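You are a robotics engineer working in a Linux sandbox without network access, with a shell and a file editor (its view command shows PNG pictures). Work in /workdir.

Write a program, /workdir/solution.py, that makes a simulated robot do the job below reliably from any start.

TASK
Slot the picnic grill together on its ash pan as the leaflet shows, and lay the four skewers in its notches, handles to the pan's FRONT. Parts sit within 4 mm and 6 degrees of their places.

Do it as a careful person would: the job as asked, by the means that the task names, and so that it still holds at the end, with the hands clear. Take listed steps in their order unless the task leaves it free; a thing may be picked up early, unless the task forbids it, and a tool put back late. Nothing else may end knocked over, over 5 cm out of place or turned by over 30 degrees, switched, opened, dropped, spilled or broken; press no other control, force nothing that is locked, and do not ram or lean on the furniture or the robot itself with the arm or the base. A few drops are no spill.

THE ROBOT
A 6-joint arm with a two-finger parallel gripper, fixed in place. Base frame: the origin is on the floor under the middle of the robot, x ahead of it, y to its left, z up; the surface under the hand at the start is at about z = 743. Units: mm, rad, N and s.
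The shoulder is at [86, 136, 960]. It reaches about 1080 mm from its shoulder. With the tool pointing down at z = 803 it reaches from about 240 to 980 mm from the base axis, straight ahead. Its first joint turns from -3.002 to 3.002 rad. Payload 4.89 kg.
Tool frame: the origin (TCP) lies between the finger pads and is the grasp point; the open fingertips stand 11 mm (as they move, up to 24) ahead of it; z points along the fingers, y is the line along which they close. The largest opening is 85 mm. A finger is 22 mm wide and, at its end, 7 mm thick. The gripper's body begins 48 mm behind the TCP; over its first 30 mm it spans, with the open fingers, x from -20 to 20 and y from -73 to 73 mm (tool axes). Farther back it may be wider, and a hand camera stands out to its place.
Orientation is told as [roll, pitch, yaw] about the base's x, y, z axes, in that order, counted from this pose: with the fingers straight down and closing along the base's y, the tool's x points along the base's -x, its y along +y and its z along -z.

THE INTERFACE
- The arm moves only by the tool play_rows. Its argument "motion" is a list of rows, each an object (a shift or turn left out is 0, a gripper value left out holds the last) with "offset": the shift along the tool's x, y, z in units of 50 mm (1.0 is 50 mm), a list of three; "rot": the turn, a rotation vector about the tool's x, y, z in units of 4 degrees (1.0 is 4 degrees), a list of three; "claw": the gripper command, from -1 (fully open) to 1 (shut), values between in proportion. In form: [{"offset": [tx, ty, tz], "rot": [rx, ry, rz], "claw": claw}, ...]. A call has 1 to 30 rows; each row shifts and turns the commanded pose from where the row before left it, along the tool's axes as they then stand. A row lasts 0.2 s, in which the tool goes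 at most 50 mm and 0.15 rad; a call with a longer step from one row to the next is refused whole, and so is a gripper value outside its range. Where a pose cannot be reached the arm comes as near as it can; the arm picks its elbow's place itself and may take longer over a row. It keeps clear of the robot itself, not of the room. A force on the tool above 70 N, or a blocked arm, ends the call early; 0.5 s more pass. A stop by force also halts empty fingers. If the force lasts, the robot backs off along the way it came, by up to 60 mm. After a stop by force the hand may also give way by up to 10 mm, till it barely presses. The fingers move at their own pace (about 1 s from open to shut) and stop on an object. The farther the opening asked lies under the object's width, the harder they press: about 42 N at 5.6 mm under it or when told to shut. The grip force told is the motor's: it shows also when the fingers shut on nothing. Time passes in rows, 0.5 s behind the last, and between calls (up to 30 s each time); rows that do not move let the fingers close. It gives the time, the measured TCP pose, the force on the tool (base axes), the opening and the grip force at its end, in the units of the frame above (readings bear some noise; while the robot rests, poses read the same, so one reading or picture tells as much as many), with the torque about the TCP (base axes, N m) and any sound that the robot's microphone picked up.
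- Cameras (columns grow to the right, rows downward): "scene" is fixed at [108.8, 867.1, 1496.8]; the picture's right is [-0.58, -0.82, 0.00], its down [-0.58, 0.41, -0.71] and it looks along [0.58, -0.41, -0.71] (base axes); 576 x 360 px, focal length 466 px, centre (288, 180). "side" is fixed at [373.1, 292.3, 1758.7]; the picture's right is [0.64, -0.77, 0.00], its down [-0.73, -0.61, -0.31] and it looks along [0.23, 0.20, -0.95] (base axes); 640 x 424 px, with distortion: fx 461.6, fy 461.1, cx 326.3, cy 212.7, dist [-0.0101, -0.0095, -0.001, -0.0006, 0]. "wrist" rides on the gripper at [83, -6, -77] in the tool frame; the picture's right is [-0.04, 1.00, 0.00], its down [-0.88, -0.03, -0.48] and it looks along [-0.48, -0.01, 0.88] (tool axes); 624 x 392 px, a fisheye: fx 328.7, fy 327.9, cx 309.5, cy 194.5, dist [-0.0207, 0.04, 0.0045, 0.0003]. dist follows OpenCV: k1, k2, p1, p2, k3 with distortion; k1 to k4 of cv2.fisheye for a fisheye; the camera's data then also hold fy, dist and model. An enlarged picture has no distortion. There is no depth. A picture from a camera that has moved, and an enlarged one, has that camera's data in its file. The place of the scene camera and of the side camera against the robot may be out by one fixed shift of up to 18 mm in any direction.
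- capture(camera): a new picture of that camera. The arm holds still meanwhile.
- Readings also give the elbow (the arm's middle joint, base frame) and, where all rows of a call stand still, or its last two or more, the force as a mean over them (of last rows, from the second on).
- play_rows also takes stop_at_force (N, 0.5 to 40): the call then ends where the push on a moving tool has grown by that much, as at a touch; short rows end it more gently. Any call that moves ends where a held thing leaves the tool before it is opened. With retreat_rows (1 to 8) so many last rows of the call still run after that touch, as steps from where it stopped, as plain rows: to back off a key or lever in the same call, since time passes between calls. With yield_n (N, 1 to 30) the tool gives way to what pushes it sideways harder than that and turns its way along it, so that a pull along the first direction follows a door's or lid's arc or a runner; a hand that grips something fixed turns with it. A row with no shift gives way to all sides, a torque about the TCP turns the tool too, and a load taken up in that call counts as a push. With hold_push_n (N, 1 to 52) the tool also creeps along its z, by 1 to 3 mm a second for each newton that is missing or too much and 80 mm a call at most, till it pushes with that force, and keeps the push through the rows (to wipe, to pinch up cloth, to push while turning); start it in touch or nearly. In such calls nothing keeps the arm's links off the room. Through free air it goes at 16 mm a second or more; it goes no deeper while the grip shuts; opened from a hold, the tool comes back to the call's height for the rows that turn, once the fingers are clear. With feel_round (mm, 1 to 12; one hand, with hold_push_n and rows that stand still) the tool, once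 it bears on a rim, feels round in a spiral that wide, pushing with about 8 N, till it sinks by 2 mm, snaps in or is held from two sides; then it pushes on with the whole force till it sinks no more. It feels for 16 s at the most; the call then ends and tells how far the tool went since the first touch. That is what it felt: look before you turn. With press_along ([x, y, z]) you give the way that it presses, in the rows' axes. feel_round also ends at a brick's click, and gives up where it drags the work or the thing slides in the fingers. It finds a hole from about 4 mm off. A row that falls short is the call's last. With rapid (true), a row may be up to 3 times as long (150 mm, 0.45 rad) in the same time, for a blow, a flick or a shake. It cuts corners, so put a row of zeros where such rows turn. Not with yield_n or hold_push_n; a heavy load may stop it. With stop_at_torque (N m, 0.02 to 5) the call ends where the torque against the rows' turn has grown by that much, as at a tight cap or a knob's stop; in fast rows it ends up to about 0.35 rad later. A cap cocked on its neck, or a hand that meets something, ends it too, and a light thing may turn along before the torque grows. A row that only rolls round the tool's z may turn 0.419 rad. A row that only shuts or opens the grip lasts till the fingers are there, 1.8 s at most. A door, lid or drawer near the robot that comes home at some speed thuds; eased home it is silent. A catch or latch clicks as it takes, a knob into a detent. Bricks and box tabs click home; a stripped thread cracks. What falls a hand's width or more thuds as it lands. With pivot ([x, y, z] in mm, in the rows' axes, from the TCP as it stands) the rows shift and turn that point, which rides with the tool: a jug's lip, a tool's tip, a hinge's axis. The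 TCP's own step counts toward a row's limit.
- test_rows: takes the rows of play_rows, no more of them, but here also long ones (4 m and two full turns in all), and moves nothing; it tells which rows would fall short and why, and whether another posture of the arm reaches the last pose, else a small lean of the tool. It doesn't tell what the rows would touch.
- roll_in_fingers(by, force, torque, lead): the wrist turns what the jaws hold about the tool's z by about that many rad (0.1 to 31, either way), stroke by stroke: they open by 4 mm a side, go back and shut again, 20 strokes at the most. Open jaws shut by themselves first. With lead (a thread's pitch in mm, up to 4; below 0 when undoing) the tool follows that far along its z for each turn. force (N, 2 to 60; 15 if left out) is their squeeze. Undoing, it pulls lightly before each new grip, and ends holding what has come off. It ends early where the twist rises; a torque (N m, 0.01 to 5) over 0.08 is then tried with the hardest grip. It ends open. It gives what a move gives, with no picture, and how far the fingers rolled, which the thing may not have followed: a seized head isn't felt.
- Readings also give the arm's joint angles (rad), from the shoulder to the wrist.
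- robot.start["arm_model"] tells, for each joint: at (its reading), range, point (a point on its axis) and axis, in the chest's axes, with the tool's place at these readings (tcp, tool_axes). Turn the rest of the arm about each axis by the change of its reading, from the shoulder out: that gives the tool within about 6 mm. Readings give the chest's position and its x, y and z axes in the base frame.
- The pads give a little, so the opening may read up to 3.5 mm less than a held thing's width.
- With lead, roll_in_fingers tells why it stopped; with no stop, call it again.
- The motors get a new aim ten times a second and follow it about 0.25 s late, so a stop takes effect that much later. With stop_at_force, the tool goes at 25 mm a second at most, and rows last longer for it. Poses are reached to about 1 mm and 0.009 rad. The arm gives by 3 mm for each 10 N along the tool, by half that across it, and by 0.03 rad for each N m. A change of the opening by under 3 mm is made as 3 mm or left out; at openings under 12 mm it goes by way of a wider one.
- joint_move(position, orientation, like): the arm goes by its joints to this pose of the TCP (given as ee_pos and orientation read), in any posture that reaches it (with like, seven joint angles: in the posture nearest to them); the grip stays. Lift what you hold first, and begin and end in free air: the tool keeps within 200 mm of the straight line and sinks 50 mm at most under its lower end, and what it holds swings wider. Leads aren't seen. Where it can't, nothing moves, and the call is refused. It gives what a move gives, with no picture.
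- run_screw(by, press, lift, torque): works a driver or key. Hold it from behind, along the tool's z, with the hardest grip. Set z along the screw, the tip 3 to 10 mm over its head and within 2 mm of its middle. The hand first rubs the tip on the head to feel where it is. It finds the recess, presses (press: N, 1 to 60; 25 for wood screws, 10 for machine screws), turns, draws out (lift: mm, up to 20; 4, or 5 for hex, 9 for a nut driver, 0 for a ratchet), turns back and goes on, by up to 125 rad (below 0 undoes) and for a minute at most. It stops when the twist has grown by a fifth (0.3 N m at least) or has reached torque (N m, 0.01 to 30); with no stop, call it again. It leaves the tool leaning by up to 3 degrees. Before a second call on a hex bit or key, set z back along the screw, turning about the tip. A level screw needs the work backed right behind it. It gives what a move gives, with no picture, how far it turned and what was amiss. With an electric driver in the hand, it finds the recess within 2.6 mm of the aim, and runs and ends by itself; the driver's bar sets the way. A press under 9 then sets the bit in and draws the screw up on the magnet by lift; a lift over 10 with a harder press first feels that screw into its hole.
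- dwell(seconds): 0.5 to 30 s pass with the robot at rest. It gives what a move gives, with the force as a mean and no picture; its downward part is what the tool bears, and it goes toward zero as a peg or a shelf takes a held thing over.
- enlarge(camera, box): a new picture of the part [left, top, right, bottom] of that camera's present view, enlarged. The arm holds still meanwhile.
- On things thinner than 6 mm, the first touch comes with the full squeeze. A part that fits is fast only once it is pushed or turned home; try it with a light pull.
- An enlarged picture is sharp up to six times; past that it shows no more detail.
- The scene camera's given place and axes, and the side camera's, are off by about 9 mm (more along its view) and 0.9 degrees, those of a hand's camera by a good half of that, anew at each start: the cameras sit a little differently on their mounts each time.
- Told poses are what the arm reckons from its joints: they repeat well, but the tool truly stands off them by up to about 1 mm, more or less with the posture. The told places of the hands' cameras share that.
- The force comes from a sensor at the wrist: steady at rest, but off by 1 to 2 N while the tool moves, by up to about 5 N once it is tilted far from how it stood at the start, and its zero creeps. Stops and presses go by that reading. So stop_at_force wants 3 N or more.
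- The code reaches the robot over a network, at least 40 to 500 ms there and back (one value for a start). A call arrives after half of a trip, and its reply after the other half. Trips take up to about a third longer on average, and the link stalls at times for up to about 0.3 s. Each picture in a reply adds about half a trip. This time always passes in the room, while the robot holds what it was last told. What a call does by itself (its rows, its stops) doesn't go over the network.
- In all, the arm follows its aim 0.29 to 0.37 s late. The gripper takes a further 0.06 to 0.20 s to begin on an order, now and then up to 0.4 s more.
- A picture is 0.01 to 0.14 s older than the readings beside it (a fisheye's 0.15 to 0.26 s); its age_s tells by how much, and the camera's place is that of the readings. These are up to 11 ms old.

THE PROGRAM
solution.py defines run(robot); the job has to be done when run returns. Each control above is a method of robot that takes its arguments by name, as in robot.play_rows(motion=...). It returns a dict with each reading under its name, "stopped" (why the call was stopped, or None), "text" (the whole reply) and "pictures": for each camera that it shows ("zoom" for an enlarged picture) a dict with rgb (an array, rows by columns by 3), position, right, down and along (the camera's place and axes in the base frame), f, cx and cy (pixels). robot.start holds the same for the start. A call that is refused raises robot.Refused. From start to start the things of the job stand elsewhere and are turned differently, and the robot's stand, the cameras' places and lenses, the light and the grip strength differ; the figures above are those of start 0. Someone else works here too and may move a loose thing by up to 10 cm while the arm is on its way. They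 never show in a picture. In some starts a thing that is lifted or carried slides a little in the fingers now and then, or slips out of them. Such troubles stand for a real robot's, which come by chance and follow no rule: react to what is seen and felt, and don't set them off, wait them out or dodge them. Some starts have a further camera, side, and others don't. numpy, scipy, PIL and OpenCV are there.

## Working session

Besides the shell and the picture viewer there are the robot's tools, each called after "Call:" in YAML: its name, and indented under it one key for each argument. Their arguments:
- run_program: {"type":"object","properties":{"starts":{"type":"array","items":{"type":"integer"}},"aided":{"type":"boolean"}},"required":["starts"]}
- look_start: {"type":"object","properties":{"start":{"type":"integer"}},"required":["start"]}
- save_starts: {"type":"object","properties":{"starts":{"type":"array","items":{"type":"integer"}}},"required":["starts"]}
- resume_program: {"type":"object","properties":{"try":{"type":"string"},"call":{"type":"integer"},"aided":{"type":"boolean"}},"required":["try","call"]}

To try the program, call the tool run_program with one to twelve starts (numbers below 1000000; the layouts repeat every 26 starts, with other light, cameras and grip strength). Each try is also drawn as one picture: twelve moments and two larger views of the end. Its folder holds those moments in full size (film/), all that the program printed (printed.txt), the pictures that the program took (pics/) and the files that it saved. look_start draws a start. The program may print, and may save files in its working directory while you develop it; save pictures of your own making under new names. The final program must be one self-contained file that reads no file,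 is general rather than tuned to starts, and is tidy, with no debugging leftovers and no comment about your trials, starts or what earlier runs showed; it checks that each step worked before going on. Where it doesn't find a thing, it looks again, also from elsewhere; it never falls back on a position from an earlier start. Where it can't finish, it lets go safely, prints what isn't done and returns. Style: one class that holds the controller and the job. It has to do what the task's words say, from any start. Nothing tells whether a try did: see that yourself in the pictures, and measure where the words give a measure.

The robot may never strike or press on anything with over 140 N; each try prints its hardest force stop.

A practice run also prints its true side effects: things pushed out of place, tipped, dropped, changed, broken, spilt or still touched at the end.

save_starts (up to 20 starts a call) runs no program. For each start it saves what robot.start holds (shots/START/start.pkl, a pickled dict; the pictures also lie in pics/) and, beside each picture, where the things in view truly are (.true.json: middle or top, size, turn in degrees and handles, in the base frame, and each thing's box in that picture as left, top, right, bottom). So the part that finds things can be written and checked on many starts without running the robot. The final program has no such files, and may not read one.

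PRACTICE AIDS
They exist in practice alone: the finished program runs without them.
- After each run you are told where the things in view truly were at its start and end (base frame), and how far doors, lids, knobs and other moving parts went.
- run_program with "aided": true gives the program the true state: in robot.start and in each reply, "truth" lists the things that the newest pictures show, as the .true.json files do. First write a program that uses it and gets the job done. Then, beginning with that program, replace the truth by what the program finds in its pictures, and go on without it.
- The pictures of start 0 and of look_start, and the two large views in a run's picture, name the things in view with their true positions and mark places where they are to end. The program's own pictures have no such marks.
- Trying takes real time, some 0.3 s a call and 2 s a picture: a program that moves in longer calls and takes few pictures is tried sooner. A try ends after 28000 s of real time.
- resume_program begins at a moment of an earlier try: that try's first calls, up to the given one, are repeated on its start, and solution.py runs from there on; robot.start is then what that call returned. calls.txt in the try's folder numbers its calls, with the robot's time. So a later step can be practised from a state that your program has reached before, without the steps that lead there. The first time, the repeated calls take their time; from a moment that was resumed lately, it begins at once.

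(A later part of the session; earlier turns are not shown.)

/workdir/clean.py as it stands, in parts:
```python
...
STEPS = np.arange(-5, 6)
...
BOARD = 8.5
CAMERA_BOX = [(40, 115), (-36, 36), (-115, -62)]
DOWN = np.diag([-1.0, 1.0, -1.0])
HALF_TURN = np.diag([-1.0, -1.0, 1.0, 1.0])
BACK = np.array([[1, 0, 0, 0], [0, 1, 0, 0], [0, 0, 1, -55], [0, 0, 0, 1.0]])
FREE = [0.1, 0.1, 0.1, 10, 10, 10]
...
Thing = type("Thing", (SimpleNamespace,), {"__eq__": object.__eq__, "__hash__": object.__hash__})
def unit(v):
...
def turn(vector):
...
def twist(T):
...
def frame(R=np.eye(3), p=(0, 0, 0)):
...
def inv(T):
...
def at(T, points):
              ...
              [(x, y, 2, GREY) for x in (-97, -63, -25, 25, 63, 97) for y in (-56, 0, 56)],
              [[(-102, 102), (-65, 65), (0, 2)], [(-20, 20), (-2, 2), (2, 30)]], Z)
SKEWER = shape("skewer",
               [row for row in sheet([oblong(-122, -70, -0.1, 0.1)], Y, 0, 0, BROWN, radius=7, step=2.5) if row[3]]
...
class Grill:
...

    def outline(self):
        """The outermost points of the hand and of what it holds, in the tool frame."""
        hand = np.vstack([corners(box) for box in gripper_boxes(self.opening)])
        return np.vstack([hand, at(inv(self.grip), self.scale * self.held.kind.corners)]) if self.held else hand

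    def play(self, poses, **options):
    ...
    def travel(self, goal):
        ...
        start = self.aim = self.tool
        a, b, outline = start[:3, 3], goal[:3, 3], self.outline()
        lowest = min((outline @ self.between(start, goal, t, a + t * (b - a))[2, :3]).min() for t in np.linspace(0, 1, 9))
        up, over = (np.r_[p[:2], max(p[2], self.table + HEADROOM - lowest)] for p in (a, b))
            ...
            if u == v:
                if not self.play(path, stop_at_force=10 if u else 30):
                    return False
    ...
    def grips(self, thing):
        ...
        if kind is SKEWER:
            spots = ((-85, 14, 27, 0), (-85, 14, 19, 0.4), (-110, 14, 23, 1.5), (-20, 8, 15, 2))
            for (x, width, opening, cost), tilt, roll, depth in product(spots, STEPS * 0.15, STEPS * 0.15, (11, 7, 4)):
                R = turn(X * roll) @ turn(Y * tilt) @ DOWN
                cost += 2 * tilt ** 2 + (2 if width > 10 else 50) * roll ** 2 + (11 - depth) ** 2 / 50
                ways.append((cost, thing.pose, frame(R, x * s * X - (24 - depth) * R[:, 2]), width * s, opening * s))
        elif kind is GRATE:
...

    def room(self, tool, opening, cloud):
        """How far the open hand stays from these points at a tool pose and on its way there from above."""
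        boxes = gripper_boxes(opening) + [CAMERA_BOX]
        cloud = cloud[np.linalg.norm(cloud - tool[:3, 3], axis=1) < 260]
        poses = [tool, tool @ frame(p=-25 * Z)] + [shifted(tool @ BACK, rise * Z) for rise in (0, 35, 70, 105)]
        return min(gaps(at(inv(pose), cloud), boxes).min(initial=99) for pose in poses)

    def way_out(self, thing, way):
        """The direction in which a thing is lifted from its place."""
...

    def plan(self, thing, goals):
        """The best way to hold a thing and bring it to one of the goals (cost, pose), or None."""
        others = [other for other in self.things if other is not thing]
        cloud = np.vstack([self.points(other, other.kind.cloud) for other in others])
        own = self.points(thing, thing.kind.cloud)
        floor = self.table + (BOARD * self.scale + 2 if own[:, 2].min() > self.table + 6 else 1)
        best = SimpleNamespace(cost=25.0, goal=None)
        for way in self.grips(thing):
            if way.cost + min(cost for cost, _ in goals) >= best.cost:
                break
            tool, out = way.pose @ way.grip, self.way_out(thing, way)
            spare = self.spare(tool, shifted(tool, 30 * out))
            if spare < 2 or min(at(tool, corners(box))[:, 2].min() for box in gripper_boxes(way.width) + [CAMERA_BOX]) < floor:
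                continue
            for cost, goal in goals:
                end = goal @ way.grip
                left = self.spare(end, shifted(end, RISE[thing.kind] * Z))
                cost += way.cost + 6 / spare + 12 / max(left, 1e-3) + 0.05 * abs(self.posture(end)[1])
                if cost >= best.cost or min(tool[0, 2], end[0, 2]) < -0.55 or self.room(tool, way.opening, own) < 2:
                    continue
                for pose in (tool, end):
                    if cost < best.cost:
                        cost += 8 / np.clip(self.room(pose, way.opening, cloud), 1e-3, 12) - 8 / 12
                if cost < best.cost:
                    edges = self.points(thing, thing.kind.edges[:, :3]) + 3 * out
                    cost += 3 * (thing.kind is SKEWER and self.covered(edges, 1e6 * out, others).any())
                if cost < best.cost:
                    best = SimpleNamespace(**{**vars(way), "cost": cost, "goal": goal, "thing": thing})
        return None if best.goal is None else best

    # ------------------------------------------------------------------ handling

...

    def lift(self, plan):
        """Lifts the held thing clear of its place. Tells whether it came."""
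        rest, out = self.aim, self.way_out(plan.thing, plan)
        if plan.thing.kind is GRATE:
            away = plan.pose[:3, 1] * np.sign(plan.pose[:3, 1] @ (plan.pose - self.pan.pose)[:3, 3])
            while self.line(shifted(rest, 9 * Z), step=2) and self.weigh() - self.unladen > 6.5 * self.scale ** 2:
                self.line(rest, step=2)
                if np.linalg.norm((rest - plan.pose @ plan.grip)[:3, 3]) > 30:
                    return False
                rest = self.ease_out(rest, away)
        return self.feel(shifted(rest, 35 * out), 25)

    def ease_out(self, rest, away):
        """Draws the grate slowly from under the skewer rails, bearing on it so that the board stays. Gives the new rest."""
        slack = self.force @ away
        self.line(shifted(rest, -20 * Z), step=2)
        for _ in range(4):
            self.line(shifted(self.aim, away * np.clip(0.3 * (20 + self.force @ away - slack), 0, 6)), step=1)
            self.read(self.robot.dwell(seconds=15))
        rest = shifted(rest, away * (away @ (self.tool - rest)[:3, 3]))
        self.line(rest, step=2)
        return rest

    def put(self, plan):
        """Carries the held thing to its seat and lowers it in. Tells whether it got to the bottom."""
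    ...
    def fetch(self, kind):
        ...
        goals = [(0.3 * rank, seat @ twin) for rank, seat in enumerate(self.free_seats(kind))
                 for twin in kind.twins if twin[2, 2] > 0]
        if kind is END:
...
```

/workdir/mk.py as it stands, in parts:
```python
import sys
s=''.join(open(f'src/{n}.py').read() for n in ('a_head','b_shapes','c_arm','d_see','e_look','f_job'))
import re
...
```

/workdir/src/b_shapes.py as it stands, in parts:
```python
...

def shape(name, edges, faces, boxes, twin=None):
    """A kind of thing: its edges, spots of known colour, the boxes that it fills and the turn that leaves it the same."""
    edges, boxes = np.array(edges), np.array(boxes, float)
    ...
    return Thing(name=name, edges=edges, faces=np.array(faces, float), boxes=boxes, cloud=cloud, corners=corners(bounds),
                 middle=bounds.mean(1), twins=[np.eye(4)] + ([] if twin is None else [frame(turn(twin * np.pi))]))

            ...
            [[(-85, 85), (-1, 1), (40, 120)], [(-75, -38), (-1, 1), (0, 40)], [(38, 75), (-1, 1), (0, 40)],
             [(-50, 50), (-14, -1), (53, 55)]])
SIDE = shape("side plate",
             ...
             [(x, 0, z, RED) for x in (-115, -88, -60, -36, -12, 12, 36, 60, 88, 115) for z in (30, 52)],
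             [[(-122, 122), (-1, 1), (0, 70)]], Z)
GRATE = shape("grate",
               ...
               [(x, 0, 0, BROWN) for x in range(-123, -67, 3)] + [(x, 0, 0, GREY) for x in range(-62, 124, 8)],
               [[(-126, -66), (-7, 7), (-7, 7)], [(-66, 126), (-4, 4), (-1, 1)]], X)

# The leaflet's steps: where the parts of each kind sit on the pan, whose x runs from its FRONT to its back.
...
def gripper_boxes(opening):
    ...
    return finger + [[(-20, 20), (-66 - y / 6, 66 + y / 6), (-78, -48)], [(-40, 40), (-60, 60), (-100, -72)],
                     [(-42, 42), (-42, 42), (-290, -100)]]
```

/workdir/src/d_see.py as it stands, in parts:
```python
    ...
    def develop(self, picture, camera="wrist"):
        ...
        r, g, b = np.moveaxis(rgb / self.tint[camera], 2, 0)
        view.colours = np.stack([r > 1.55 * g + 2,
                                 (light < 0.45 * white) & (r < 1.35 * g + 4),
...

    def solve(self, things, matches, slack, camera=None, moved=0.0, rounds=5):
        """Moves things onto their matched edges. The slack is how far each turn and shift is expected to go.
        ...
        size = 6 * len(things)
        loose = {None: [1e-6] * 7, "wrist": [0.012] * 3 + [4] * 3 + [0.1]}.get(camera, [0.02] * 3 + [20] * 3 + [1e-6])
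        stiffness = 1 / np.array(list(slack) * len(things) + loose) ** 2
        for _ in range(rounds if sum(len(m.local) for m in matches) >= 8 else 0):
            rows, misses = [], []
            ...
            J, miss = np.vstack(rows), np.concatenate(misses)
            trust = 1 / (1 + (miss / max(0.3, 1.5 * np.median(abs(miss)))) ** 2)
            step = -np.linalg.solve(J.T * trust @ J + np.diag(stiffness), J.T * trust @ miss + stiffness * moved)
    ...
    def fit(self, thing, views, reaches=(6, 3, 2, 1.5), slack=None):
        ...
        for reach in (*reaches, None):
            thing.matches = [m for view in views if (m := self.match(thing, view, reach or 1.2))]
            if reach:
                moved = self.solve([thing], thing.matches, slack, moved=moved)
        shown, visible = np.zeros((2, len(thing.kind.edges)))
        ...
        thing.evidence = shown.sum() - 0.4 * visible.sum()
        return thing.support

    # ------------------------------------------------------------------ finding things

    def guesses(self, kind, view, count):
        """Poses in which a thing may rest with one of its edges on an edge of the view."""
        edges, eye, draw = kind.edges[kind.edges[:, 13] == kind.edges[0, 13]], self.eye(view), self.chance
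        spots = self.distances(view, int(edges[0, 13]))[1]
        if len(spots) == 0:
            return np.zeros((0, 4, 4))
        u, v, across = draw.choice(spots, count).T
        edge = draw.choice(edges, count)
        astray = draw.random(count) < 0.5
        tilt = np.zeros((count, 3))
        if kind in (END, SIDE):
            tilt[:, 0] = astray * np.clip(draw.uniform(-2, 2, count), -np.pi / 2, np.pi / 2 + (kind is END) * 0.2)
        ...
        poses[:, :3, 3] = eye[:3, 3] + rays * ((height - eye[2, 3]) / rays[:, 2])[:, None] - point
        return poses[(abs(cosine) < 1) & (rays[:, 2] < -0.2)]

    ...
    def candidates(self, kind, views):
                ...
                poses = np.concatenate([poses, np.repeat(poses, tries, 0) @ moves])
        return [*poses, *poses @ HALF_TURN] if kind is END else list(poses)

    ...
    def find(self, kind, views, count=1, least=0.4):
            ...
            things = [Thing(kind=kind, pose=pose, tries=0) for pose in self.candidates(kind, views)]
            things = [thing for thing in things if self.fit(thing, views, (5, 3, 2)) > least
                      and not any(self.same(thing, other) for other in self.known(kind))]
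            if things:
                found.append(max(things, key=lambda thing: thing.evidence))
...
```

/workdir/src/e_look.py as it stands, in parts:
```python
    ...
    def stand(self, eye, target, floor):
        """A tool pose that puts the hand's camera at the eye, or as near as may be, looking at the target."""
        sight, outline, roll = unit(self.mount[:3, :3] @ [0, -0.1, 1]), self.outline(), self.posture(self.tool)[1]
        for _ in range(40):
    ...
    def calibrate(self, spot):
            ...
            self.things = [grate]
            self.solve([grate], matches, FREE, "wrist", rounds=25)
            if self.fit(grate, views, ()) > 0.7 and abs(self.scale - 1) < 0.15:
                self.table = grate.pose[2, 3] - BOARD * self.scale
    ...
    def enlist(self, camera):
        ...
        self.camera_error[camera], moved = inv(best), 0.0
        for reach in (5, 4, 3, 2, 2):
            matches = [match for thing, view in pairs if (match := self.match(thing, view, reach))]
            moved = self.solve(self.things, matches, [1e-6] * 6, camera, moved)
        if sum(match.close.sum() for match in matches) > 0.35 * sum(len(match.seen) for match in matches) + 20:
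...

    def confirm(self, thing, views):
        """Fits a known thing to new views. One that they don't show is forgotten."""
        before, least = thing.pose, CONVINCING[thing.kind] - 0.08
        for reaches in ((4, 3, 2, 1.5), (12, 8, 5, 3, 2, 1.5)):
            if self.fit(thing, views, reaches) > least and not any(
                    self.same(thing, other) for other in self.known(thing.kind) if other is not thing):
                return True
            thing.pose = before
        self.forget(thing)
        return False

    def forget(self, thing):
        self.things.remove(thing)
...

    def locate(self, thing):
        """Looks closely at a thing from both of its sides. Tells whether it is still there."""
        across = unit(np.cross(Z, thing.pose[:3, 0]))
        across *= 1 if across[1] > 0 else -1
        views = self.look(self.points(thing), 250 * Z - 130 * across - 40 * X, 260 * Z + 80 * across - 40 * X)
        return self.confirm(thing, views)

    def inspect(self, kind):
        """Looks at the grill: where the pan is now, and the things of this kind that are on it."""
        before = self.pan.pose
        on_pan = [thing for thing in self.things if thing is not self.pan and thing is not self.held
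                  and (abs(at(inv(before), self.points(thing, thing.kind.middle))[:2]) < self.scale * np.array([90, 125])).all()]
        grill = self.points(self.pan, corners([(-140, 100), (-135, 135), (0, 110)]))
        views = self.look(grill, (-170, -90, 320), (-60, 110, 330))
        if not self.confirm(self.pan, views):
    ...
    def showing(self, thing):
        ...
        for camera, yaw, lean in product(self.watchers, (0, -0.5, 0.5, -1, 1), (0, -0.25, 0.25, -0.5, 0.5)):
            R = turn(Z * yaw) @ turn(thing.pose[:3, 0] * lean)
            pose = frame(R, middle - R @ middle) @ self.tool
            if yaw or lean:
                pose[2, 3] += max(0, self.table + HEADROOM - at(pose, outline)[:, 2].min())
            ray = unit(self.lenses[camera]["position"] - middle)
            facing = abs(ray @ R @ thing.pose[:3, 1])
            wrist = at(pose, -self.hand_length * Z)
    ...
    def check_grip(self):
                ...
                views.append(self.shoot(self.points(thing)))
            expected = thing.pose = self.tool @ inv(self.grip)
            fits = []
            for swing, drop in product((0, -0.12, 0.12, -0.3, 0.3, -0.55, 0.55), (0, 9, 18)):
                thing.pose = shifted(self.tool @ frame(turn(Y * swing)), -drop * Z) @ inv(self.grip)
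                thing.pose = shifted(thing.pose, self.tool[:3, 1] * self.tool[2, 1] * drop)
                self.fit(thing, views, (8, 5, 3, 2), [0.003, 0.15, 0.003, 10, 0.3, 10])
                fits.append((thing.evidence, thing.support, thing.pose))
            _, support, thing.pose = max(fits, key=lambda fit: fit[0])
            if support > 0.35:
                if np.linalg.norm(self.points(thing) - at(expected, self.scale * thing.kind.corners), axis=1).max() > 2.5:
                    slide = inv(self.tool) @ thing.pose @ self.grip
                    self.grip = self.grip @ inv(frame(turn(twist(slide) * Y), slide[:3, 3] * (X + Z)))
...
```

View /workdir/pics/a.png

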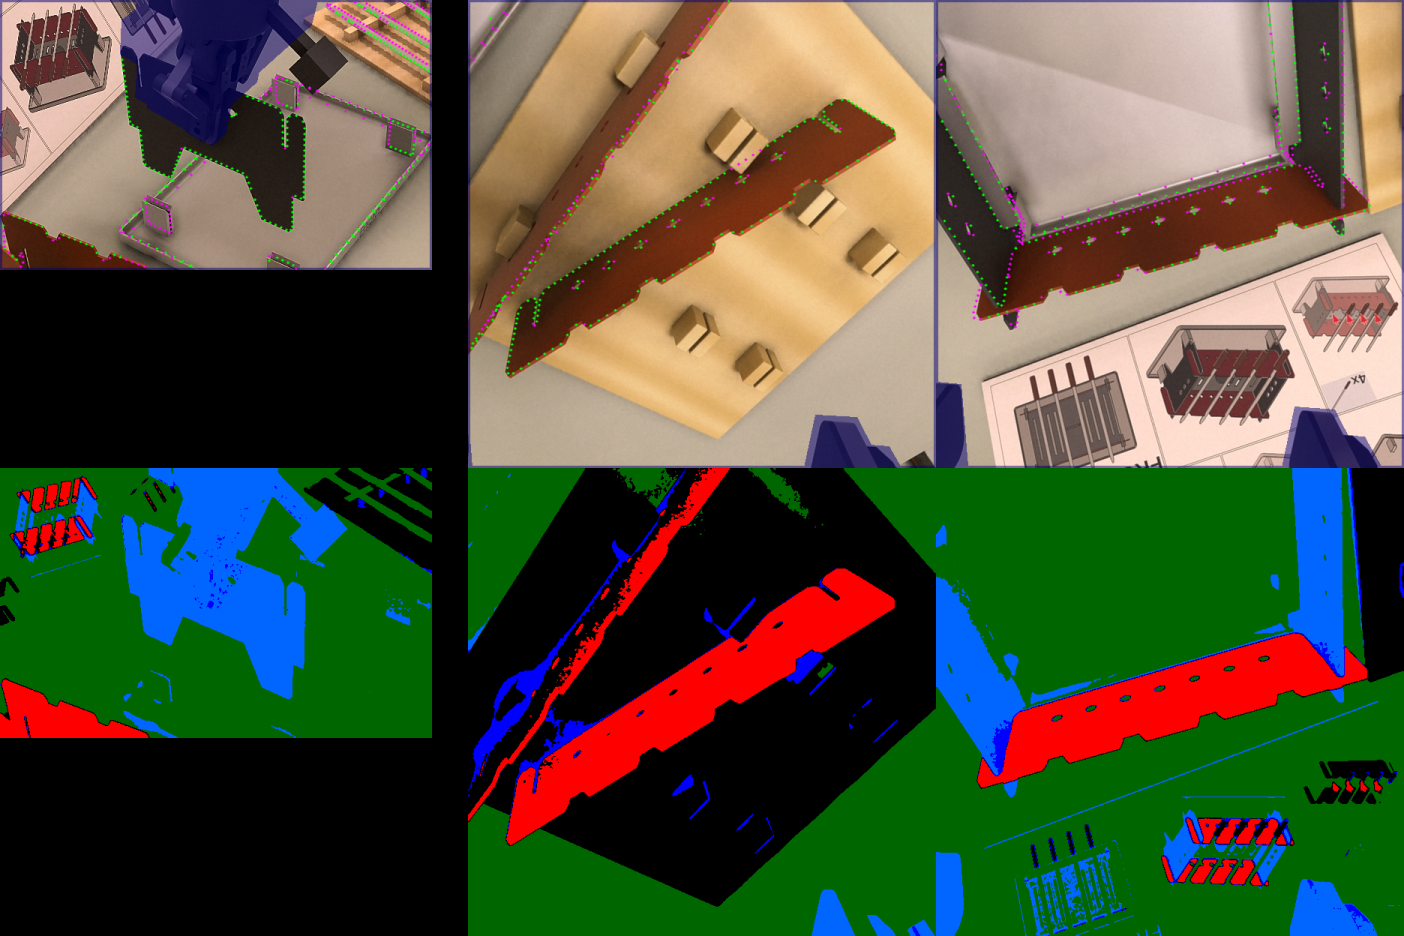

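```bash
cd /workdir && cat > t7.py <<'E'
from r import *
for run in sys.argv[1:]:
    g,vs=load(run,4,5,6,7); g.look=lambda *a,**k: vs
    ok=g.calibrate(np.zeros(3)); gr=g.things[0]
    print(run,terr(g,gr),round(g.scale,3),fm(g.camera_error['wrist'][:3,3]),fm(np.degrees(twist(g.camera_error['wrist'])),2),[round(g.fit(gr,[v],()),2) for v in vs],[v.lens.get('age_s') for v in vs])
    for v in vs:
        t=Thing(kind=GRATE,pose=gr.pose); g.things=[]; g.fit(t,[v]); print('   ',fm(v.told[:3,3]-gr.pose[:3,3],0),fm(v.told[:3,0],1),fm(at(inv(v.told),t.pose[:3,3])-at(inv(v.told),gr.pose[:3,3])),fm(np.degrees(twist(inv(gr.pose)@t.pose)),2),round(t.support,2))
E
python3 t7.py 013_start13 014_start13 014_start2 014_start22; python3 r.py 014_start13 4 5 6 7 8 11
```

```text
013_start13 gra s0.90 t0/0 e[-0.2 0.4 -4.5] y-0.4 1.011 [2.4 -3.8 -15.4] [-0.44 0.37 0.76] [np.float64(0.94), np.float64(0.88), np.float64(0.76), np.float64(0.89)] [0.172, 0.158, 0.181, 0.164]
    [-139 -7 404] [0.3 1.0 0.1] [-0.1 0.3 -1.6] [0.19 0.40 0.08] 0.92
    [1 145 214] [1.0 0.2 -0.2] [-0.2 -0.6 1.3] [-0.80 -0.41 0.21] 0.9
    [41 -7 264] [0.9 -0.3 -0.2] [0.4 1.1 0.5] [-0.34 0.56 0.20] 0.77
    [-149 -37 203] [-0.1 1.0 0.1] [0.2 0.2 -0.2] [0.68 0.10 0.19] 0.9
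014_start13 gra s0.96 t0/0 e[-0.0 0.4 -0.7] y0.2 1.005 [2.1 0.7 -16.9] [-0.10 0.48 0.31] [np.float64(0.95), np.float64(0.9), np.float64(0.92), np.float64(0.91)] [0.188, 0.158, 0.181, 0.18]
    [-139 -7 400] [0.3 1.0 0.1] [-0.4 0.6 -2.8] [0.25 0.79 0.06] 0.93
    [0 143 209] [1.0 0.2 -0.2] [0.0 -0.1 0.5] [-0.49 0.04 0.01] 0.9
    [42 -6 259] [0.9 -0.3 -0.2] [0.1 -0.2 0.6] [-0.15 0.48 0.11] 0.92
    [-150 -37 199] [-0.1 1.0 0.1] [-0.5 0.4 -1.4] [0.37 0.41 0.07] 0.91
014_start2 gra s0.96 t0/0 e[-0.7 -1.1 0.5] y0.6 1.017 [-2.0 -2.9 -2.8] [0.19 -0.19 -0.49] [np.float64(0.95), np.float64(0.9), np.float64(0.94), np.float64(0.9)] [0.234, 0.205, 0.222, 0.222]
    [-134 3 385] [0.1 1.0 0.1] [0.0 0.1 -0.4] [0.07 0.16 0.01] 0.95
    [6 153 196] [1.0 0.1 -0.1] [0.1 0.1 0.1] [-0.17 0.16 -0.03] 0.89
    [45 4 246] [0.7 -0.7 -0.1] [-0.1 -0.1 0.2] [0.25 0.01 -0.01] 0.93
    [-144 -26 186] [-0.1 1.0 0.1] [-0.1 -0.0 -0.1] [0.02 -0.00 -0.00] 0.89
014_start22 gra s0.89 t1/1 e[0.4 -0.4 0.8] y-0.4 1.026 [5.0 -4.4 -2.1] [0.22 -0.05 0.32] [np.float64(0.93), np.float64(0.87), np.float64(0.83), np.float64(0.8)] [0.183, 0.177, 0.166, 0.194]
    [-138 -6 381] [0.4 0.9 0.1] [0.0 0.1 -0.9] [-0.39 -0.40 0.03] 0.93
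    [2 144 192] [1.0 0.0 -0.0] [-0.0 -0.2 0.4] [0.21 -0.07 0.04] 0.88
    [42 -6 242] [0.8 -0.5 -0.1] [0.0 0.0 0.1] [0.17 -0.05 -0.08] 0.83
    [-148 -36 182] [0.0 1.0 0.2] [0.2 0.3 -0.8] [0.50 -0.17 0.07] 0.85
```

View /workdir/pics/a.png

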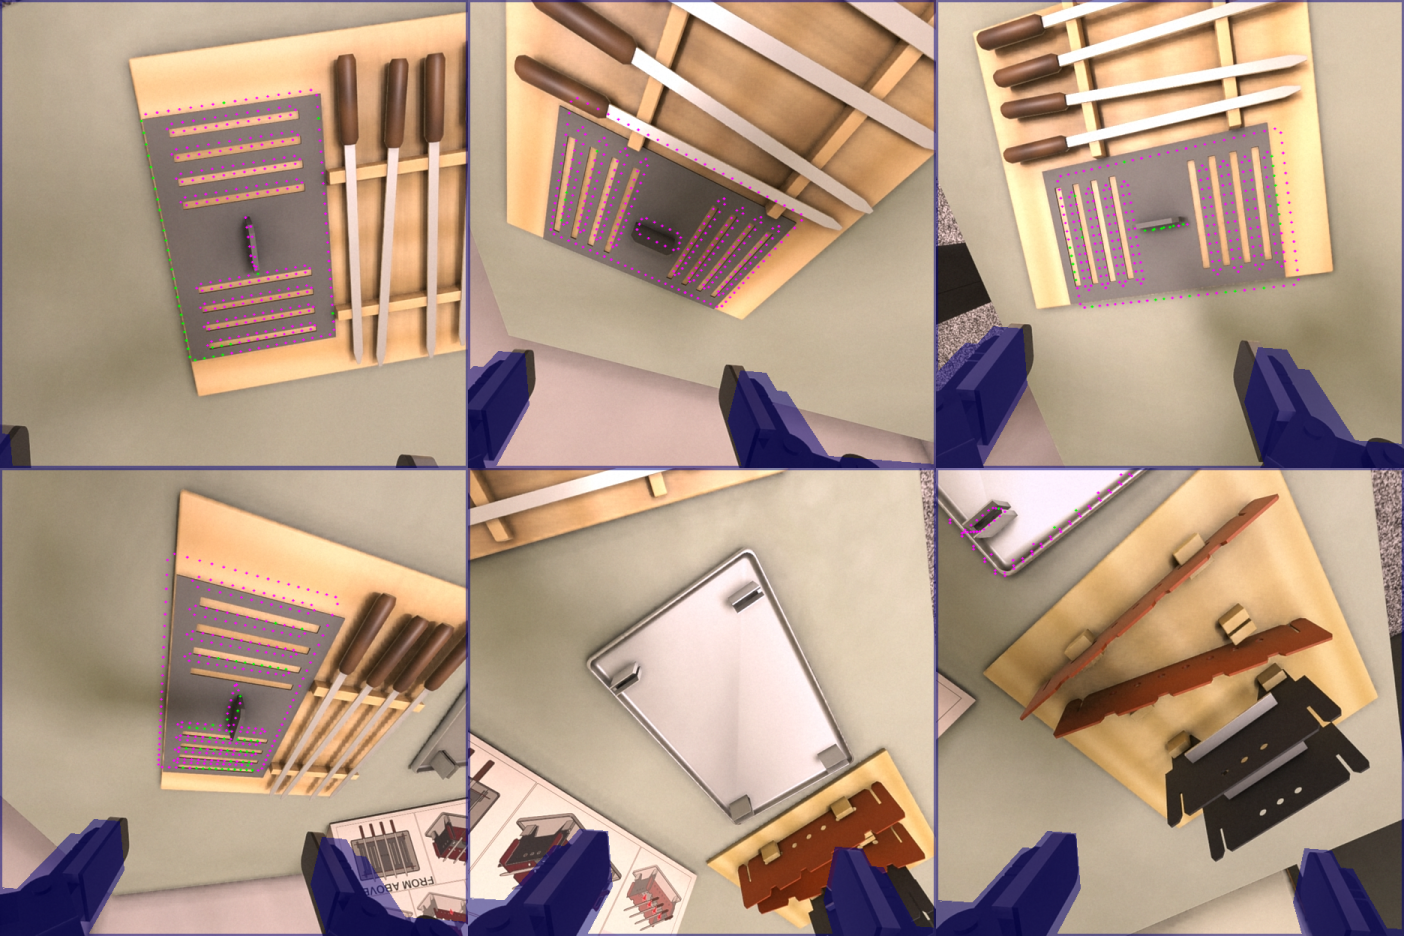

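```bash
cd /workdir && cat > ed.py <<'E'
def sub(name,*pairs):
    p=f'/workdir/src/{name}.py'; a=open(p).read()
    for old,new in zip(pairs[::2],pairs[1::2]):
        assert a.count(old)==1,(name,a.count(old),old[:70])
        a=a.replace(old,new)
    open(p,'w').write(a)
def method(name,meth,text):
    import re
    p=f'/workdir/src/{name}.py'; a=open(p).read()
    m=re.search(rf'    def {meth}\(.*?(?=\n    def |\n    # ---|\n\ndef |\Z)',a,re.S); assert m,meth
    open(p,'w').write(a[:m.start()]+text.strip('\n')+('\n' if text else '')+a[m.end()+(0 if text else 1):])
E
python3 - <<'E'
from ed import *
sub('a_head','CAMERA_BOX = [(40, 115), (-36, 36), (-115, -62)]\n','')
sub('b_shapes','''                     [(-42, 42), (-42, 42), (-290, -100)]]''','''                     [(-42, 42), (-42, 42), (-290, -100)], [(40, 115), (-36, 36), (-115, -62)]]''',
'def shape(name, edges, faces, boxes, twin=None):\n    """A kind of thing: its edges, spots of known colour, the boxes that it fills and the turn that leaves it the same."""',
'''def about(point, vector):
    return frame(turn(vector), point - turn(vector) @ point)


def shape(name, edges, faces, boxes, twin=None, lookalikes=()):
    """A kind of thing: its edges, spots of known colour, the boxes that it fills, the axis of the half turn
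    that leaves it the same, and the moves that leave it looking nearly the same."""''',
'''middle=bounds.mean(1), twins''','''middle=bounds.mean(1), lookalikes=lookalikes,
                 twins''',
'''[(-50, 50), (-14, -1), (53, 55)]])''','''[(-50, 50), (-14, -1), (53, 55)]],
            None, [HALF_TURN] + [about(120 * Z, lean * X) for lean in (-0.1, 0.1)])''',
'''[[(-122, 122), (-1, 1), (0, 70)]], Z)''','''[[(-122, 122), (-1, 1), (0, 70)]], Z, [about(70 * Z, lean * X) for lean in (-0.2, -0.1, 0.1, 0.2)])''',
'''[(-66, 126), (-4, 4), (-1, 1)]], X)''','''[(-66, 126), (-4, 4), (-1, 1)]],
               X, [about(-96 * X, vector) for vector in (-0.07 * Y, 0.07 * Y, *np.outer((-1, 1, 2), X) * np.pi / 4)])''')
sub('d_see','r > 1.55 * g + 2,','(r > 1.38 * g + 2) & (r - g > 0.55 * (r - b)),',
'camera=None, moved=0.0, rounds=5):','camera=None, moved=0.0, scatter=0.3):',
'[4] * 3 + [0.1]}','[8] * 3 + [0.1]}',
'range(rounds if','range(5 if','max(0.3, 1.5 *','max(scatter, 1.5 *',
'''        return thing.support

''','''        return thing.support

    def best_fit(self, thing, poses, views, reaches=(4, 3, 2, 1.5), slack=None):
        """Fits a thing from each of these poses. The first result is kept unless another is clearly better."""
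        results = []
        for thing.pose in poses:
            self.fit(thing, views, reaches, slack)
            results.append((thing.evidence - 0.06 * abs(thing.evidence) * bool(results), dict(vars(thing))))
        vars(thing).update(max(results, key=lambda result: result[0])[1])
        return thing.support

    def settle(self, thing, views):
        return self.best_fit(thing, [thing.pose] + [thing.pose @ move for move in thing.kind.lookalikes], views)

''',
'''        return [*poses, *poses @ HALF_TURN] if kind is END else list(poses)''','''        return poses''',
'''            things = [thing for thing in things if self.fit(thing, views, (5, 3, 2)) > least
                      and not any(self.same(thing, other) for other in self.known(kind))]
''','''            things = [thing for thing in things if self.fit(thing, views, (5, 3, 2)) > least / 2 and self.apart(thing)]
            things = [thing for thing in sorted(things, key=lambda thing: -thing.evidence)[:4]
                      if self.settle(thing, views) > least and self.apart(thing)]
''')
method('d_see','same','''
    def apart(self, thing):
        """Whether the thing is another than the known ones of its kind."""
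        faces, near = self.points(thing, thing.kind.faces[:, :3]), 2 if thing.kind is SKEWER else 8
        return all((self.gap(faces, other) < near).mean() < 0.5 for other in self.known(thing.kind) if other is not thing)
''')
sub('e_look','''            self.solve([grate], matches, FREE, "wrist", rounds=25)
''','''            moved = self.solve([grate], matches, FREE, "wrist", scatter=20)
            for reach in (3, 2, 1.5):
                moved = self.solve([grate], self.matches([grate], views, reach), FREE, "wrist", moved, 0.8)
''',
'''        for reach in (5, 4, 3, 2, 2):
            matches = [match for thing, view in pairs if (match := self.match(thing, view, reach))]
''','''        for reach in (5, 4, 3, 2, 2):
            matches = [match for thing, view in pairs for match in self.matches([thing], [view], reach)]
''')
sub('d_see','''    def solve(''','''    def matches(self, things, views, reach):
        return [match for thing in things for view in views if (match := self.match(thing, view, reach))]

    def solve(''','''[m for view in views if (m := self.match(thing, view, reach or 1.2))]''','''self.matches([thing], views, reach or 1.2)''')
method('e_look','confirm','''
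    def confirm(self, thing, views):
        """Fits a known thing to new views. One that they don't show is forgotten."""
        before = thing.pose
        self.fit(thing, views, (12, 8, 5))
        self.best_fit(thing, [before, thing.pose], views)
        if self.settle(thing, views) > CONVINCING[thing.kind] - 0.1 and self.apart(thing):
            return True
        thing.pose = before
        self.forget(thing)
        return False
''')
method('e_look','locate','''
    def locate(self, thing):
        """Looks closely at a thing from two places where little hides it. Tells whether it is still there."""
        across = unit(np.cross(Z, thing.pose[:3, 0]))
        edges, middle = self.points(thing, thing.kind.edges[:, :3]), self.points(thing, thing.kind.middle)
        others = [other for other in self.things if other is not thing]
        offsets = {side: 255 * Z - 40 * X + side * across for side in (-220, -140, -80, 80, 140, 220)}
        merit = {side: 1 - self.covered(edges, middle + offset, others).mean() - abs(offset[1] + 30) / 1500 - abs(side) / 3000
                 for side, offset in offsets.items()}
        sides = max(((a, b) for a in offsets for b in offsets if b - a > 130), key=lambda pair: merit[pair[0]] + merit[pair[1]])
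        return self.confirm(thing, self.look(self.points(thing), *(offsets[side] for side in sides)))
''')
sub('e_look','(-170, -90, 320), (-60, 110, 330)','(-170, -200, 290), (0, 0, 330)',
'''            expected = thing.pose = self.tool @ inv(self.grip)
            fits = []
            for swing, drop in product((0, -0.12, 0.12, -0.3, 0.3, -0.55, 0.55), (0, 9, 18)):
                thing.pose = shifted(self.tool @ frame(turn(Y * swing)), -drop * Z) @ inv(self.grip)
                thing.pose = shifted(thing.pose, self.tool[:3, 1] * self.tool[2, 1] * drop)
                self.fit(thing, views, (8, 5, 3, 2), [0.003, 0.15, 0.003, 10, 0.3, 10])
                fits.append((thing.evidence, thing.support, thing.pose))
            _, support, thing.pose = max(fits, key=lambda fit: fit[0])
            if support > 0.35:
                if np.linalg.norm(self.points(thing) - at(expected, self.scale * thing.kind.corners), axis=1).max() > 2.5:
''','''            expected = self.points(thing)
            poses = [self.tool @ frame(turn(Y * swing), -drop * self.tool[2, :3] * (X + Z)) @ inv(self.grip)
                     for swing, drop in product((0, -0.12, 0.12, -0.3, 0.3, -0.55, 0.55), (0, 9, 18))]
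            if self.best_fit(thing, poses, views, (8, 5, 3, 2), [0.003, 0.15, 0.003, 10, 0.3, 10]) > 0.35:
                if np.linalg.norm(self.points(thing) - expected, axis=1).max() > 2.5:
''',
'''            R = turn(Z * yaw) @ turn(thing.pose[:3, 0] * lean)
            pose = frame(R, middle - R @ middle) @ self.tool
''','''            pose = about(middle, Z * yaw) @ about(middle, thing.pose[:3, 0] * lean) @ self.tool
''','''abs(ray @ R @ thing.pose[:3, 1])''','''abs(ray @ pose[:3, 1])''')
sub('c_arm','''                if not self.play(path, stop_at_force=10 if u else 30):''','''                if not self.play(path + path[-1:] * 2 * u, stop_at_force=10 if u else 30):''')
method('f_job','room','''
    def room(self, tool, opening, cloud):
        """How far the open hand stays from these points at a tool pose and on its way there from above."""
        poses = [tool, tool @ frame(p=-25 * Z)] + [shifted(tool @ BACK, rise * Z) for rise in (0, 35, 70, 105)]
        points = np.vstack([at(inv(pose), cloud) for pose in poses])
        points = points[(abs(points - (35, 0, -130)) < (95, 90, 165)).all(1)]
        return (gaps(points, gripper_boxes(opening)) + np.clip(points[:, 2] / 12, -5, 0)).min(initial=99)
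''')
method('f_job','plan','''
    def plan(self, thing, goals):
        """The best way to hold a thing and bring it to one of the goals (cost, pose), or None."""
        others = [other for other in self.things if other is not thing]
        cloud = np.vstack([self.points(other, other.kind.cloud) for other in others])
        near, *beside = (cloud[(self.gap(cloud, Thing(kind=thing.kind, pose=pose)) < 130) & (cloud[:, 2] > pose[2, 3] - 40)]
                         for pose in [thing.pose] + [goal for _, goal in goals])
        own, edges = self.points(thing, thing.kind.cloud), self.points(thing, thing.kind.edges[:, :3])
        floor = self.table + (BOARD * self.scale + 2 if own[:, 2].min() > self.table + 6 else 1)
        best = SimpleNamespace(cost=25.0, goal=None)
        for way in self.grips(thing):
            if way.cost + min(cost for cost, _ in goals) >= best.cost - 0.1:
                break
            tool, out = way.pose @ way.grip, self.way_out(thing, way)
            spare = self.spare(tool, shifted(tool, 30 * out))
            if spare < 2 or tool[0, 2] < -0.55 or at(tool, outline(way.width))[:, 2].min() < floor:
                continue
            way.cost += 6 / spare + cramp(self.room(tool, way.opening, near))
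            if way.cost >= best.cost or self.room(tool, way.opening, own) < 1:
                continue
            way.cost += 3 * (thing.kind is SKEWER and self.covered(edges + 3 * out, 1e6 * out, others).any())
            for (cost, goal), around in zip(goals, beside):
                end = goal @ way.grip
                left = self.spare(end, shifted(end, RISE[thing.kind] * Z))
                cost += way.cost + 12 / max(left, 1e-3) + 0.05 * abs(self.posture(end)[1])
                if cost < best.cost and end[0, 2] > -0.55:
                    cost += cramp(self.room(end, way.opening, around))
                    if cost < best.cost:
                        best = SimpleNamespace(**{**vars(way), "cost": cost, "goal": goal, "thing": thing})
        return None if best.goal is None else best
''')
open('/workdir/src/b_shapes.py','a').write('''

def outline(opening):
    return np.vstack([corners(box) for box in gripper_boxes(opening)])


def cramp(room):
    """The cost of working with this little room."""
    return max(0.0, 4 - room) ** 2 / 6
''')
sub('c_arm','''        hand = np.vstack([corners(box) for box in gripper_boxes(self.opening)])
        return np.vstack([hand, at(inv(self.grip), self.scale * self.held.kind.corners)]) if self.held else hand
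''','''        load = [at(inv(self.grip), self.scale * self.held.kind.corners)] if self.held else []
        return np.vstack([outline(self.opening)] + load)
''','def outline(self)','def bulk(self)','a, b, outline = start[:3, 3], goal[:3, 3], self.outline()','a, b, bulk = start[:3, 3], goal[:3, 3], self.bulk()','min((outline @','min((bulk @')
a=open('/workdir/src/e_look.py').read().replace('self.outline()','self.bulk()').replace('outline','bulk'); open('/workdir/src/e_look.py','w').write(a)
method('f_job','lift','''
    def lift(self, plan):
        """Lifts the held thing clear of its place. Tells whether it came."""
        rest = self.aim
        if plan.thing.kind is GRATE:
            for _ in range(12):
                if not self.line(shifted(rest, 9 * Z), step=1.5) or self.weigh() - self.unladen < 6.5 * self.scale ** 2:
                    break
                self.ease_out(rest, plan.pose[:3, 1] * np.sign(plan.pose[:3, 1] @ (plan.pose - self.pan.pose)[:3, 3]))
            else:
                self.line(rest, step=2)
                return False
        return self.held and self.feel(shifted(rest, 35 * self.way_out(plan.thing, plan)), 25)
''')
method('f_job','ease_out','''
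    def ease_out(self, rest, away):
        """Draws a grate that is caught under the skewer rails slowly away, bearing on it so that the board stays."""
        self.line(rest, step=2)
        wanted = self.force + 42 * Z - 18 * away
        self.line(shifted(rest, -18 * Z), step=2)
        for _ in range(5):
            lack = np.clip(0.3 * (self.force - wanted), -5, 5)
            self.line(shifted(self.aim, away * (away @ lack) + Z * lack), step=1)
            self.read(self.robot.dwell(seconds=12))
        self.line(shifted(rest, away * (away @ (self.tool - rest)[:3, 3]) + 9 * Z), step=2)
''')
sub('f_job','''            spots = ((-85, 14, 27, 0), (-85, 14, 19, 0.4), (-110, 14, 23, 1.5), (-20, 8, 15, 2))
            for (x, width, opening, cost), tilt, roll, depth in product(spots, STEPS * 0.15, STEPS * 0.15, (11, 7, 4)):
                R = turn(X * roll) @ turn(Y * tilt) @ DOWN
                cost += 2 * tilt ** 2 + (2 if width > 10 else 50) * roll ** 2 + (11 - depth) ** 2 / 50
''','''            spots = ((-85, 14, 27, 0), (-85, 14, 19, 0.3), (-110, 14, 23, 1.8), (-20, 8, 15, 2.5))
            for (x, width, opening, cost), tilt, roll, depth in product(spots, STEPS[1::2] * 0.15, STEPS * 0.16, (11, 7, 4)):
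                R = turn(X * roll) @ turn(Y * tilt) @ DOWN
                cost += tilt ** 2 + (3 if width > 10 else 50) * roll ** 2 + (11 - depth) ** 2 / 50
                cost += 6 * (1 + thing.pose[2, :3] @ R[:, 2])
''','''                 for twin in kind.twins if twin[2, 2] > 0]''','''                 for twin in kind.twins if twin[2, 2] > 0]''')
sub('d_see','''        return self.best_fit(thing, [thing.pose] + [thing.pose @ move for move in thing.kind.lookalikes], views)
''','''        """Fits a thing, trying also the poses that look nearly like its own."""
        self.best_fit(thing, [thing.pose] + [thing.pose @ move for move in thing.kind.lookalikes], views)
        if thing.kind is SKEWER and thing.pose[2, 2] < 0:
            thing.pose = thing.pose @ SKEWER.twins[1]
        return thing.support
''')
E
python3 mk.py && python3 t7.py 013_start13 014_start13 014_start2 014_start22 014_start18 | grep -v '^  ' | cut -c1-120; cat > t8.py <<'E'
from r import *
for run,n in (('014_start22',49),('014_start2',49),('014_start13',57),('014_start18',50),('014_start18',70),('014_start22',83)):
    g,_=load(run,n); g.opening=85
    goals=[(0.3*i,s) for i,s in enumerate(g.free_seats(SKEWER))]
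    for t in g.loose(SKEWER):
        t0=time.time(); p=g.plan(t,goals); print(run,p and (round(p.cost,1),fm(p.grip[:3,3],0),fm(p.grip[:3,2],2),round(p.opening)),round(time.time()-t0,1))
E
python3 t8.py
```

```text
013_start13 gra s0.90 t0/0 e[-0.4 0.5 -5.1] y-0.5 1.017 [1.9 -4.1 -16.7] [-0.45 0.40 0.95] [np.float64(0.93), np.float64
014_start13 gra s0.96 t0/0 e[-0.1 0.5 -0.7] y0.2 1.013 [1.3 1.4 -19.2] [-0.04 0.62 0.29] [np.float64(0.95), np.float64(0
014_start2 gra s0.95 t0/0 e[-0.7 -1.1 0.5] y0.5 1.016 [-2.1 -3.0 -2.7] [0.17 -0.18 -0.42] [np.float64(0.95), np.float64(
014_start22 gra s0.91 t2/1 e[0.4 -0.3 0.8] y-0.4 1.024 [5.0 -4.7 -1.6] [0.18 -0.06 0.33] [np.float64(0.94), np.float64(0
014_start18 gra s0.96 t0/0 e[0.2 0.5 1.0] y-0.2 1.028 [4.7 -3.1 3.4] [0.25 0.37 -0.27] [np.float64(0.94), np.float64(0.9
014_start22 (np.float64(1.2), '[-87 0 13]', '[0.00 0.00 -1.00]', 19) 0.1
014_start22 (np.float64(1.2), '[-87 0 13]', '[0.00 0.00 -1.00]', 19) 0.1
014_start22 (np.float64(1.8), '[-92 0 16]', '[0.30 0.00 -0.96]', 19) 0.2
014_start22 (np.float64(1.2), '[-87 0 13]', '[0.00 0.00 -1.00]', 19) 0.1
014_start2 (np.float64(1.1), '[-91 0 16]', '[0.30 0.00 -0.96]', 19) 0.1
014_start2 (np.float64(0.4), '[-86 0 13]', '[0.00 0.00 -1.00]', 19) 0.0
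014_start2 (np.float64(0.4), '[-86 0 13]', '[0.00 0.00 -1.00]', 19) 0.0
014_start2 (np.float64(0.4), '[-86 0 13]', '[0.00 0.00 -1.00]', 19) 0.0
014_start13 (np.float64(0.4), '[-85 0 13]', '[0.00 0.00 -1.00]', 19) 0.0
014_start13 (np.float64(2.6), '[-20 0 13]', '[0.00 0.00 -1.00]', 15) 0.2
014_start13 (np.float64(2.6), '[-20 0 13]', '[0.00 0.00 -1.00]', 15) 0.2
014_start13 (np.float64(0.6), '[-85 0 13]', '[0.00 0.00 -1.00]', 19) 0.1
014_start18 (np.float64(1.0), '[-87 0 13]', '[0.00 0.00 -1.00]', 20) 0.0
014_start18 (np.float64(1.0), '[-87 0 13]', '[0.00 0.00 -1.00]', 20) 0.0
014_start18 (np.float64(0.9), '[-87 -3 17]', '[0.00 0.16 -0.99]', 20) 0.1
014_start18 (np.float64(9.3), '[-15 -6 18]', '[-0.30 0.30 -0.91]', 15) 1.2
014_start18 (np.float64(9.3), '[-15 -6 18]', '[-0.30 0.30 -0.91]', 15) 1.2
014_start22 (np.float64(3.3), '[-119 0 19]', '[0.30 0.00 -0.96]', 24) 0.2
```

```bash
cd /workdir && head -6 runs/014_start13/log.txt; python3 - <<'E'
from r import *
ims=[]
for run in ('013_start13','014_start13'):
    g,vs=load(run,4,5,6,7)
    for v in vs:
        g.things=[]; t=g.find(GRATE,[v],1,.4)[0]; print(terr(g,t),fm(v.told[:3,3]),fm(v.told[:3,2],4),round(v.lens['f'],1),v.lens['cx'],v.lens['cy'])
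    g.look=lambda *a,**k: vs; g.calibrate(np.zeros(3)); ims+=[draw(g,v) for v in vs[1:]]
mont(ims,'pics/a.png',3,.75)
E
sed -n 7,19p runs/013_start13/calls.txt | cut -c1-150
```

```text
10#6 find v3 grate gra s0.87 t3/0 e[0.3 -5.2 -15.7] y0.3 
30#19 find v7 grate gra s0.94 t1/0 e[3.7 -5.0 -14.8] y0.2 
30#19 find v7 grate gra s0.90 t1/0 e[-4.1 -11.5 -11.7] y0.0 
30#19 find v7 grate gra s0.77 t1/0 e[-7.6 -2.4 -16.0] y0.4 
30#19 find v7 grate gra s0.91 t0/0 e[10.7 -2.6 -11.0] y0.1 
30#19 calibrate True scale 1.006 table 727.7 gra s0.90 t0/0 e[-0.3 0.4 -2.6] y-0.2[(1.007, 730.0)] 
gra s0.92 t1/0 e[3.2 -5.9 -12.4] y0.3 [440.1 -49.2 1138.6] [0.4462 -0.0361 -0.8942] 715.5 334.5 417.3
gra s0.90 t1/0 e[-4.1 -11.3 -11.8] y0.0 [579.3 102.2 948.2] [0.0264 -0.7278 -0.6853] 374.9 247.1 386.1
gra s0.76 t1/0 e[-7.4 -2.3 -15.8] y0.4 [619.9 -49.6 998.4] [-0.2095 -0.0878 -0.9739] 404.7 298.7 346.0
gra s0.90 t0/0 e[10.7 -2.6 -11.0] y0.1 [429.9 -79.4 937.8] [0.7450 0.1347 -0.6533] 348.9 312.5 393.3
gra s0.93 t1/0 e[3.2 -5.8 -12.4] y0.3 [439.8 -49.8 1138.0] [0.4470 -0.0286 -0.8941] 715.5 340.0 416.2
gra s0.90 t1/0 e[-4.1 -11.5 -11.7] y0.0 [579.1 100.0 947.2] [0.0268 -0.7339 -0.6787] 369.7 243.6 387.9
gra s0.92 t1/0 e[-7.0 1.5 -15.9] y0.5 [620.5 -48.3 997.2] [-0.2147 -0.0942 -0.9721] 403.5 297.8 346.8
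gra s0.91 t0/0 e[10.7 -2.6 -11.0] y0.1 [429.2 -79.3 937.0] [0.7482 0.1358 -0.6494] 346.8 316.3 392.6
7 12.6 s play_rows
8 12.7 s enlarge
9 15.9 s play_rows
10 17.1 s play_rows
11 17.2 s enlarge
12 18.4 s play_rows
13 21.3 s play_rows
14 22.6 s play_rows
15 22.7 s enlarge
16 24.3 s play_rows
17 28.8 s play_rows
18 30.5 s play_rows
19 30.6 s enlarge
```

```bash
cd /workdir && python3 - <<'E'
from ed import *
sub('d_see','thing.matches, slack, moved=moved)','thing.matches, slack, moved=moved, scatter=reach / 4)')
sub('b_shapes','(-2, 2), (2, 30)]], Z)','(-2, 2), (2, 30)]],\n              Z, [frame(p=shift) for shift in (-5 * Y, 5 * Y, -18 * X, 18 * X)])',
'* np.pi / 4)])','* np.pi / 4)]\n               + [frame(p=shift) for shift in (-5 * X, 5 * X)])')
E
python3 mk.py && python3 t7.py 013_start13 014_start13 014_start2 014_start22 014_start18 | grep -v '^  ' | cut -c1-100
cat > sm.py <<'E'
# summary of a batch
import sys,glob,re,pickle,numpy as np
for d in sorted(glob.glob(f'runs/{sys.argv[1]}_*'),key=lambda d:int(d.split('start')[1])):
    L=open(d+'/log.txt').read().split('\n'); print('==',d[5:],'takes',sum(' take ' in l for l in L),L[-2]); n=0
    for l in L:
        es=[max(abs(np.array(m.split(),float))) for m in re.findall(r' e\[(.*?)\]',l)]
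        late=' find v3 ' not in l and ' find v7 ' not in l and 'find v10 side' not in l
        if re.search(r'!!|STOP|False|NONE|Error|draw_rack|ease|dbgerr|cost (\d\d|[3-9])',l) or (late and es and max(es)>3) or re.search(r'find v\d+ [a-z ]+$',l):
            n+=1
            if n<=int(sys.argv[2] if len(sys.argv)>2 else 8): print('  ',l[:170].replace('; the commanded pose is now the measured one',''))
E
```

```text
013_start13 gra s0.96 t0/0 e[0.1 0.5 -0.4] y0.2 1.012 [1.1 1.8 -19.1] [0.00 0.64 0.35] [np.float64(0
014_start13 gra s0.95 t0/0 e[-0.1 0.5 -0.5] y0.2 1.008 [1.7 1.3 -18.3] [-0.05 0.51 0.32] [np.float64
014_start2 gra s0.96 t0/0 e[-0.7 -1.1 0.5] y0.5 1.016 [-2.1 -3.0 -2.7] [0.17 -0.18 -0.42] [np.float6
014_start22 gra s0.91 t2/1 e[0.4 -0.3 0.8] y-0.4 1.024 [4.9 -4.7 -1.6] [0.18 -0.06 0.31] [np.float64
014_start18 gra s0.96 t0/0 e[0.2 0.5 0.9] y-0.2 1.028 [4.7 -3.2 3.4] [0.25 0.37 -0.27] [np.float64(0
```

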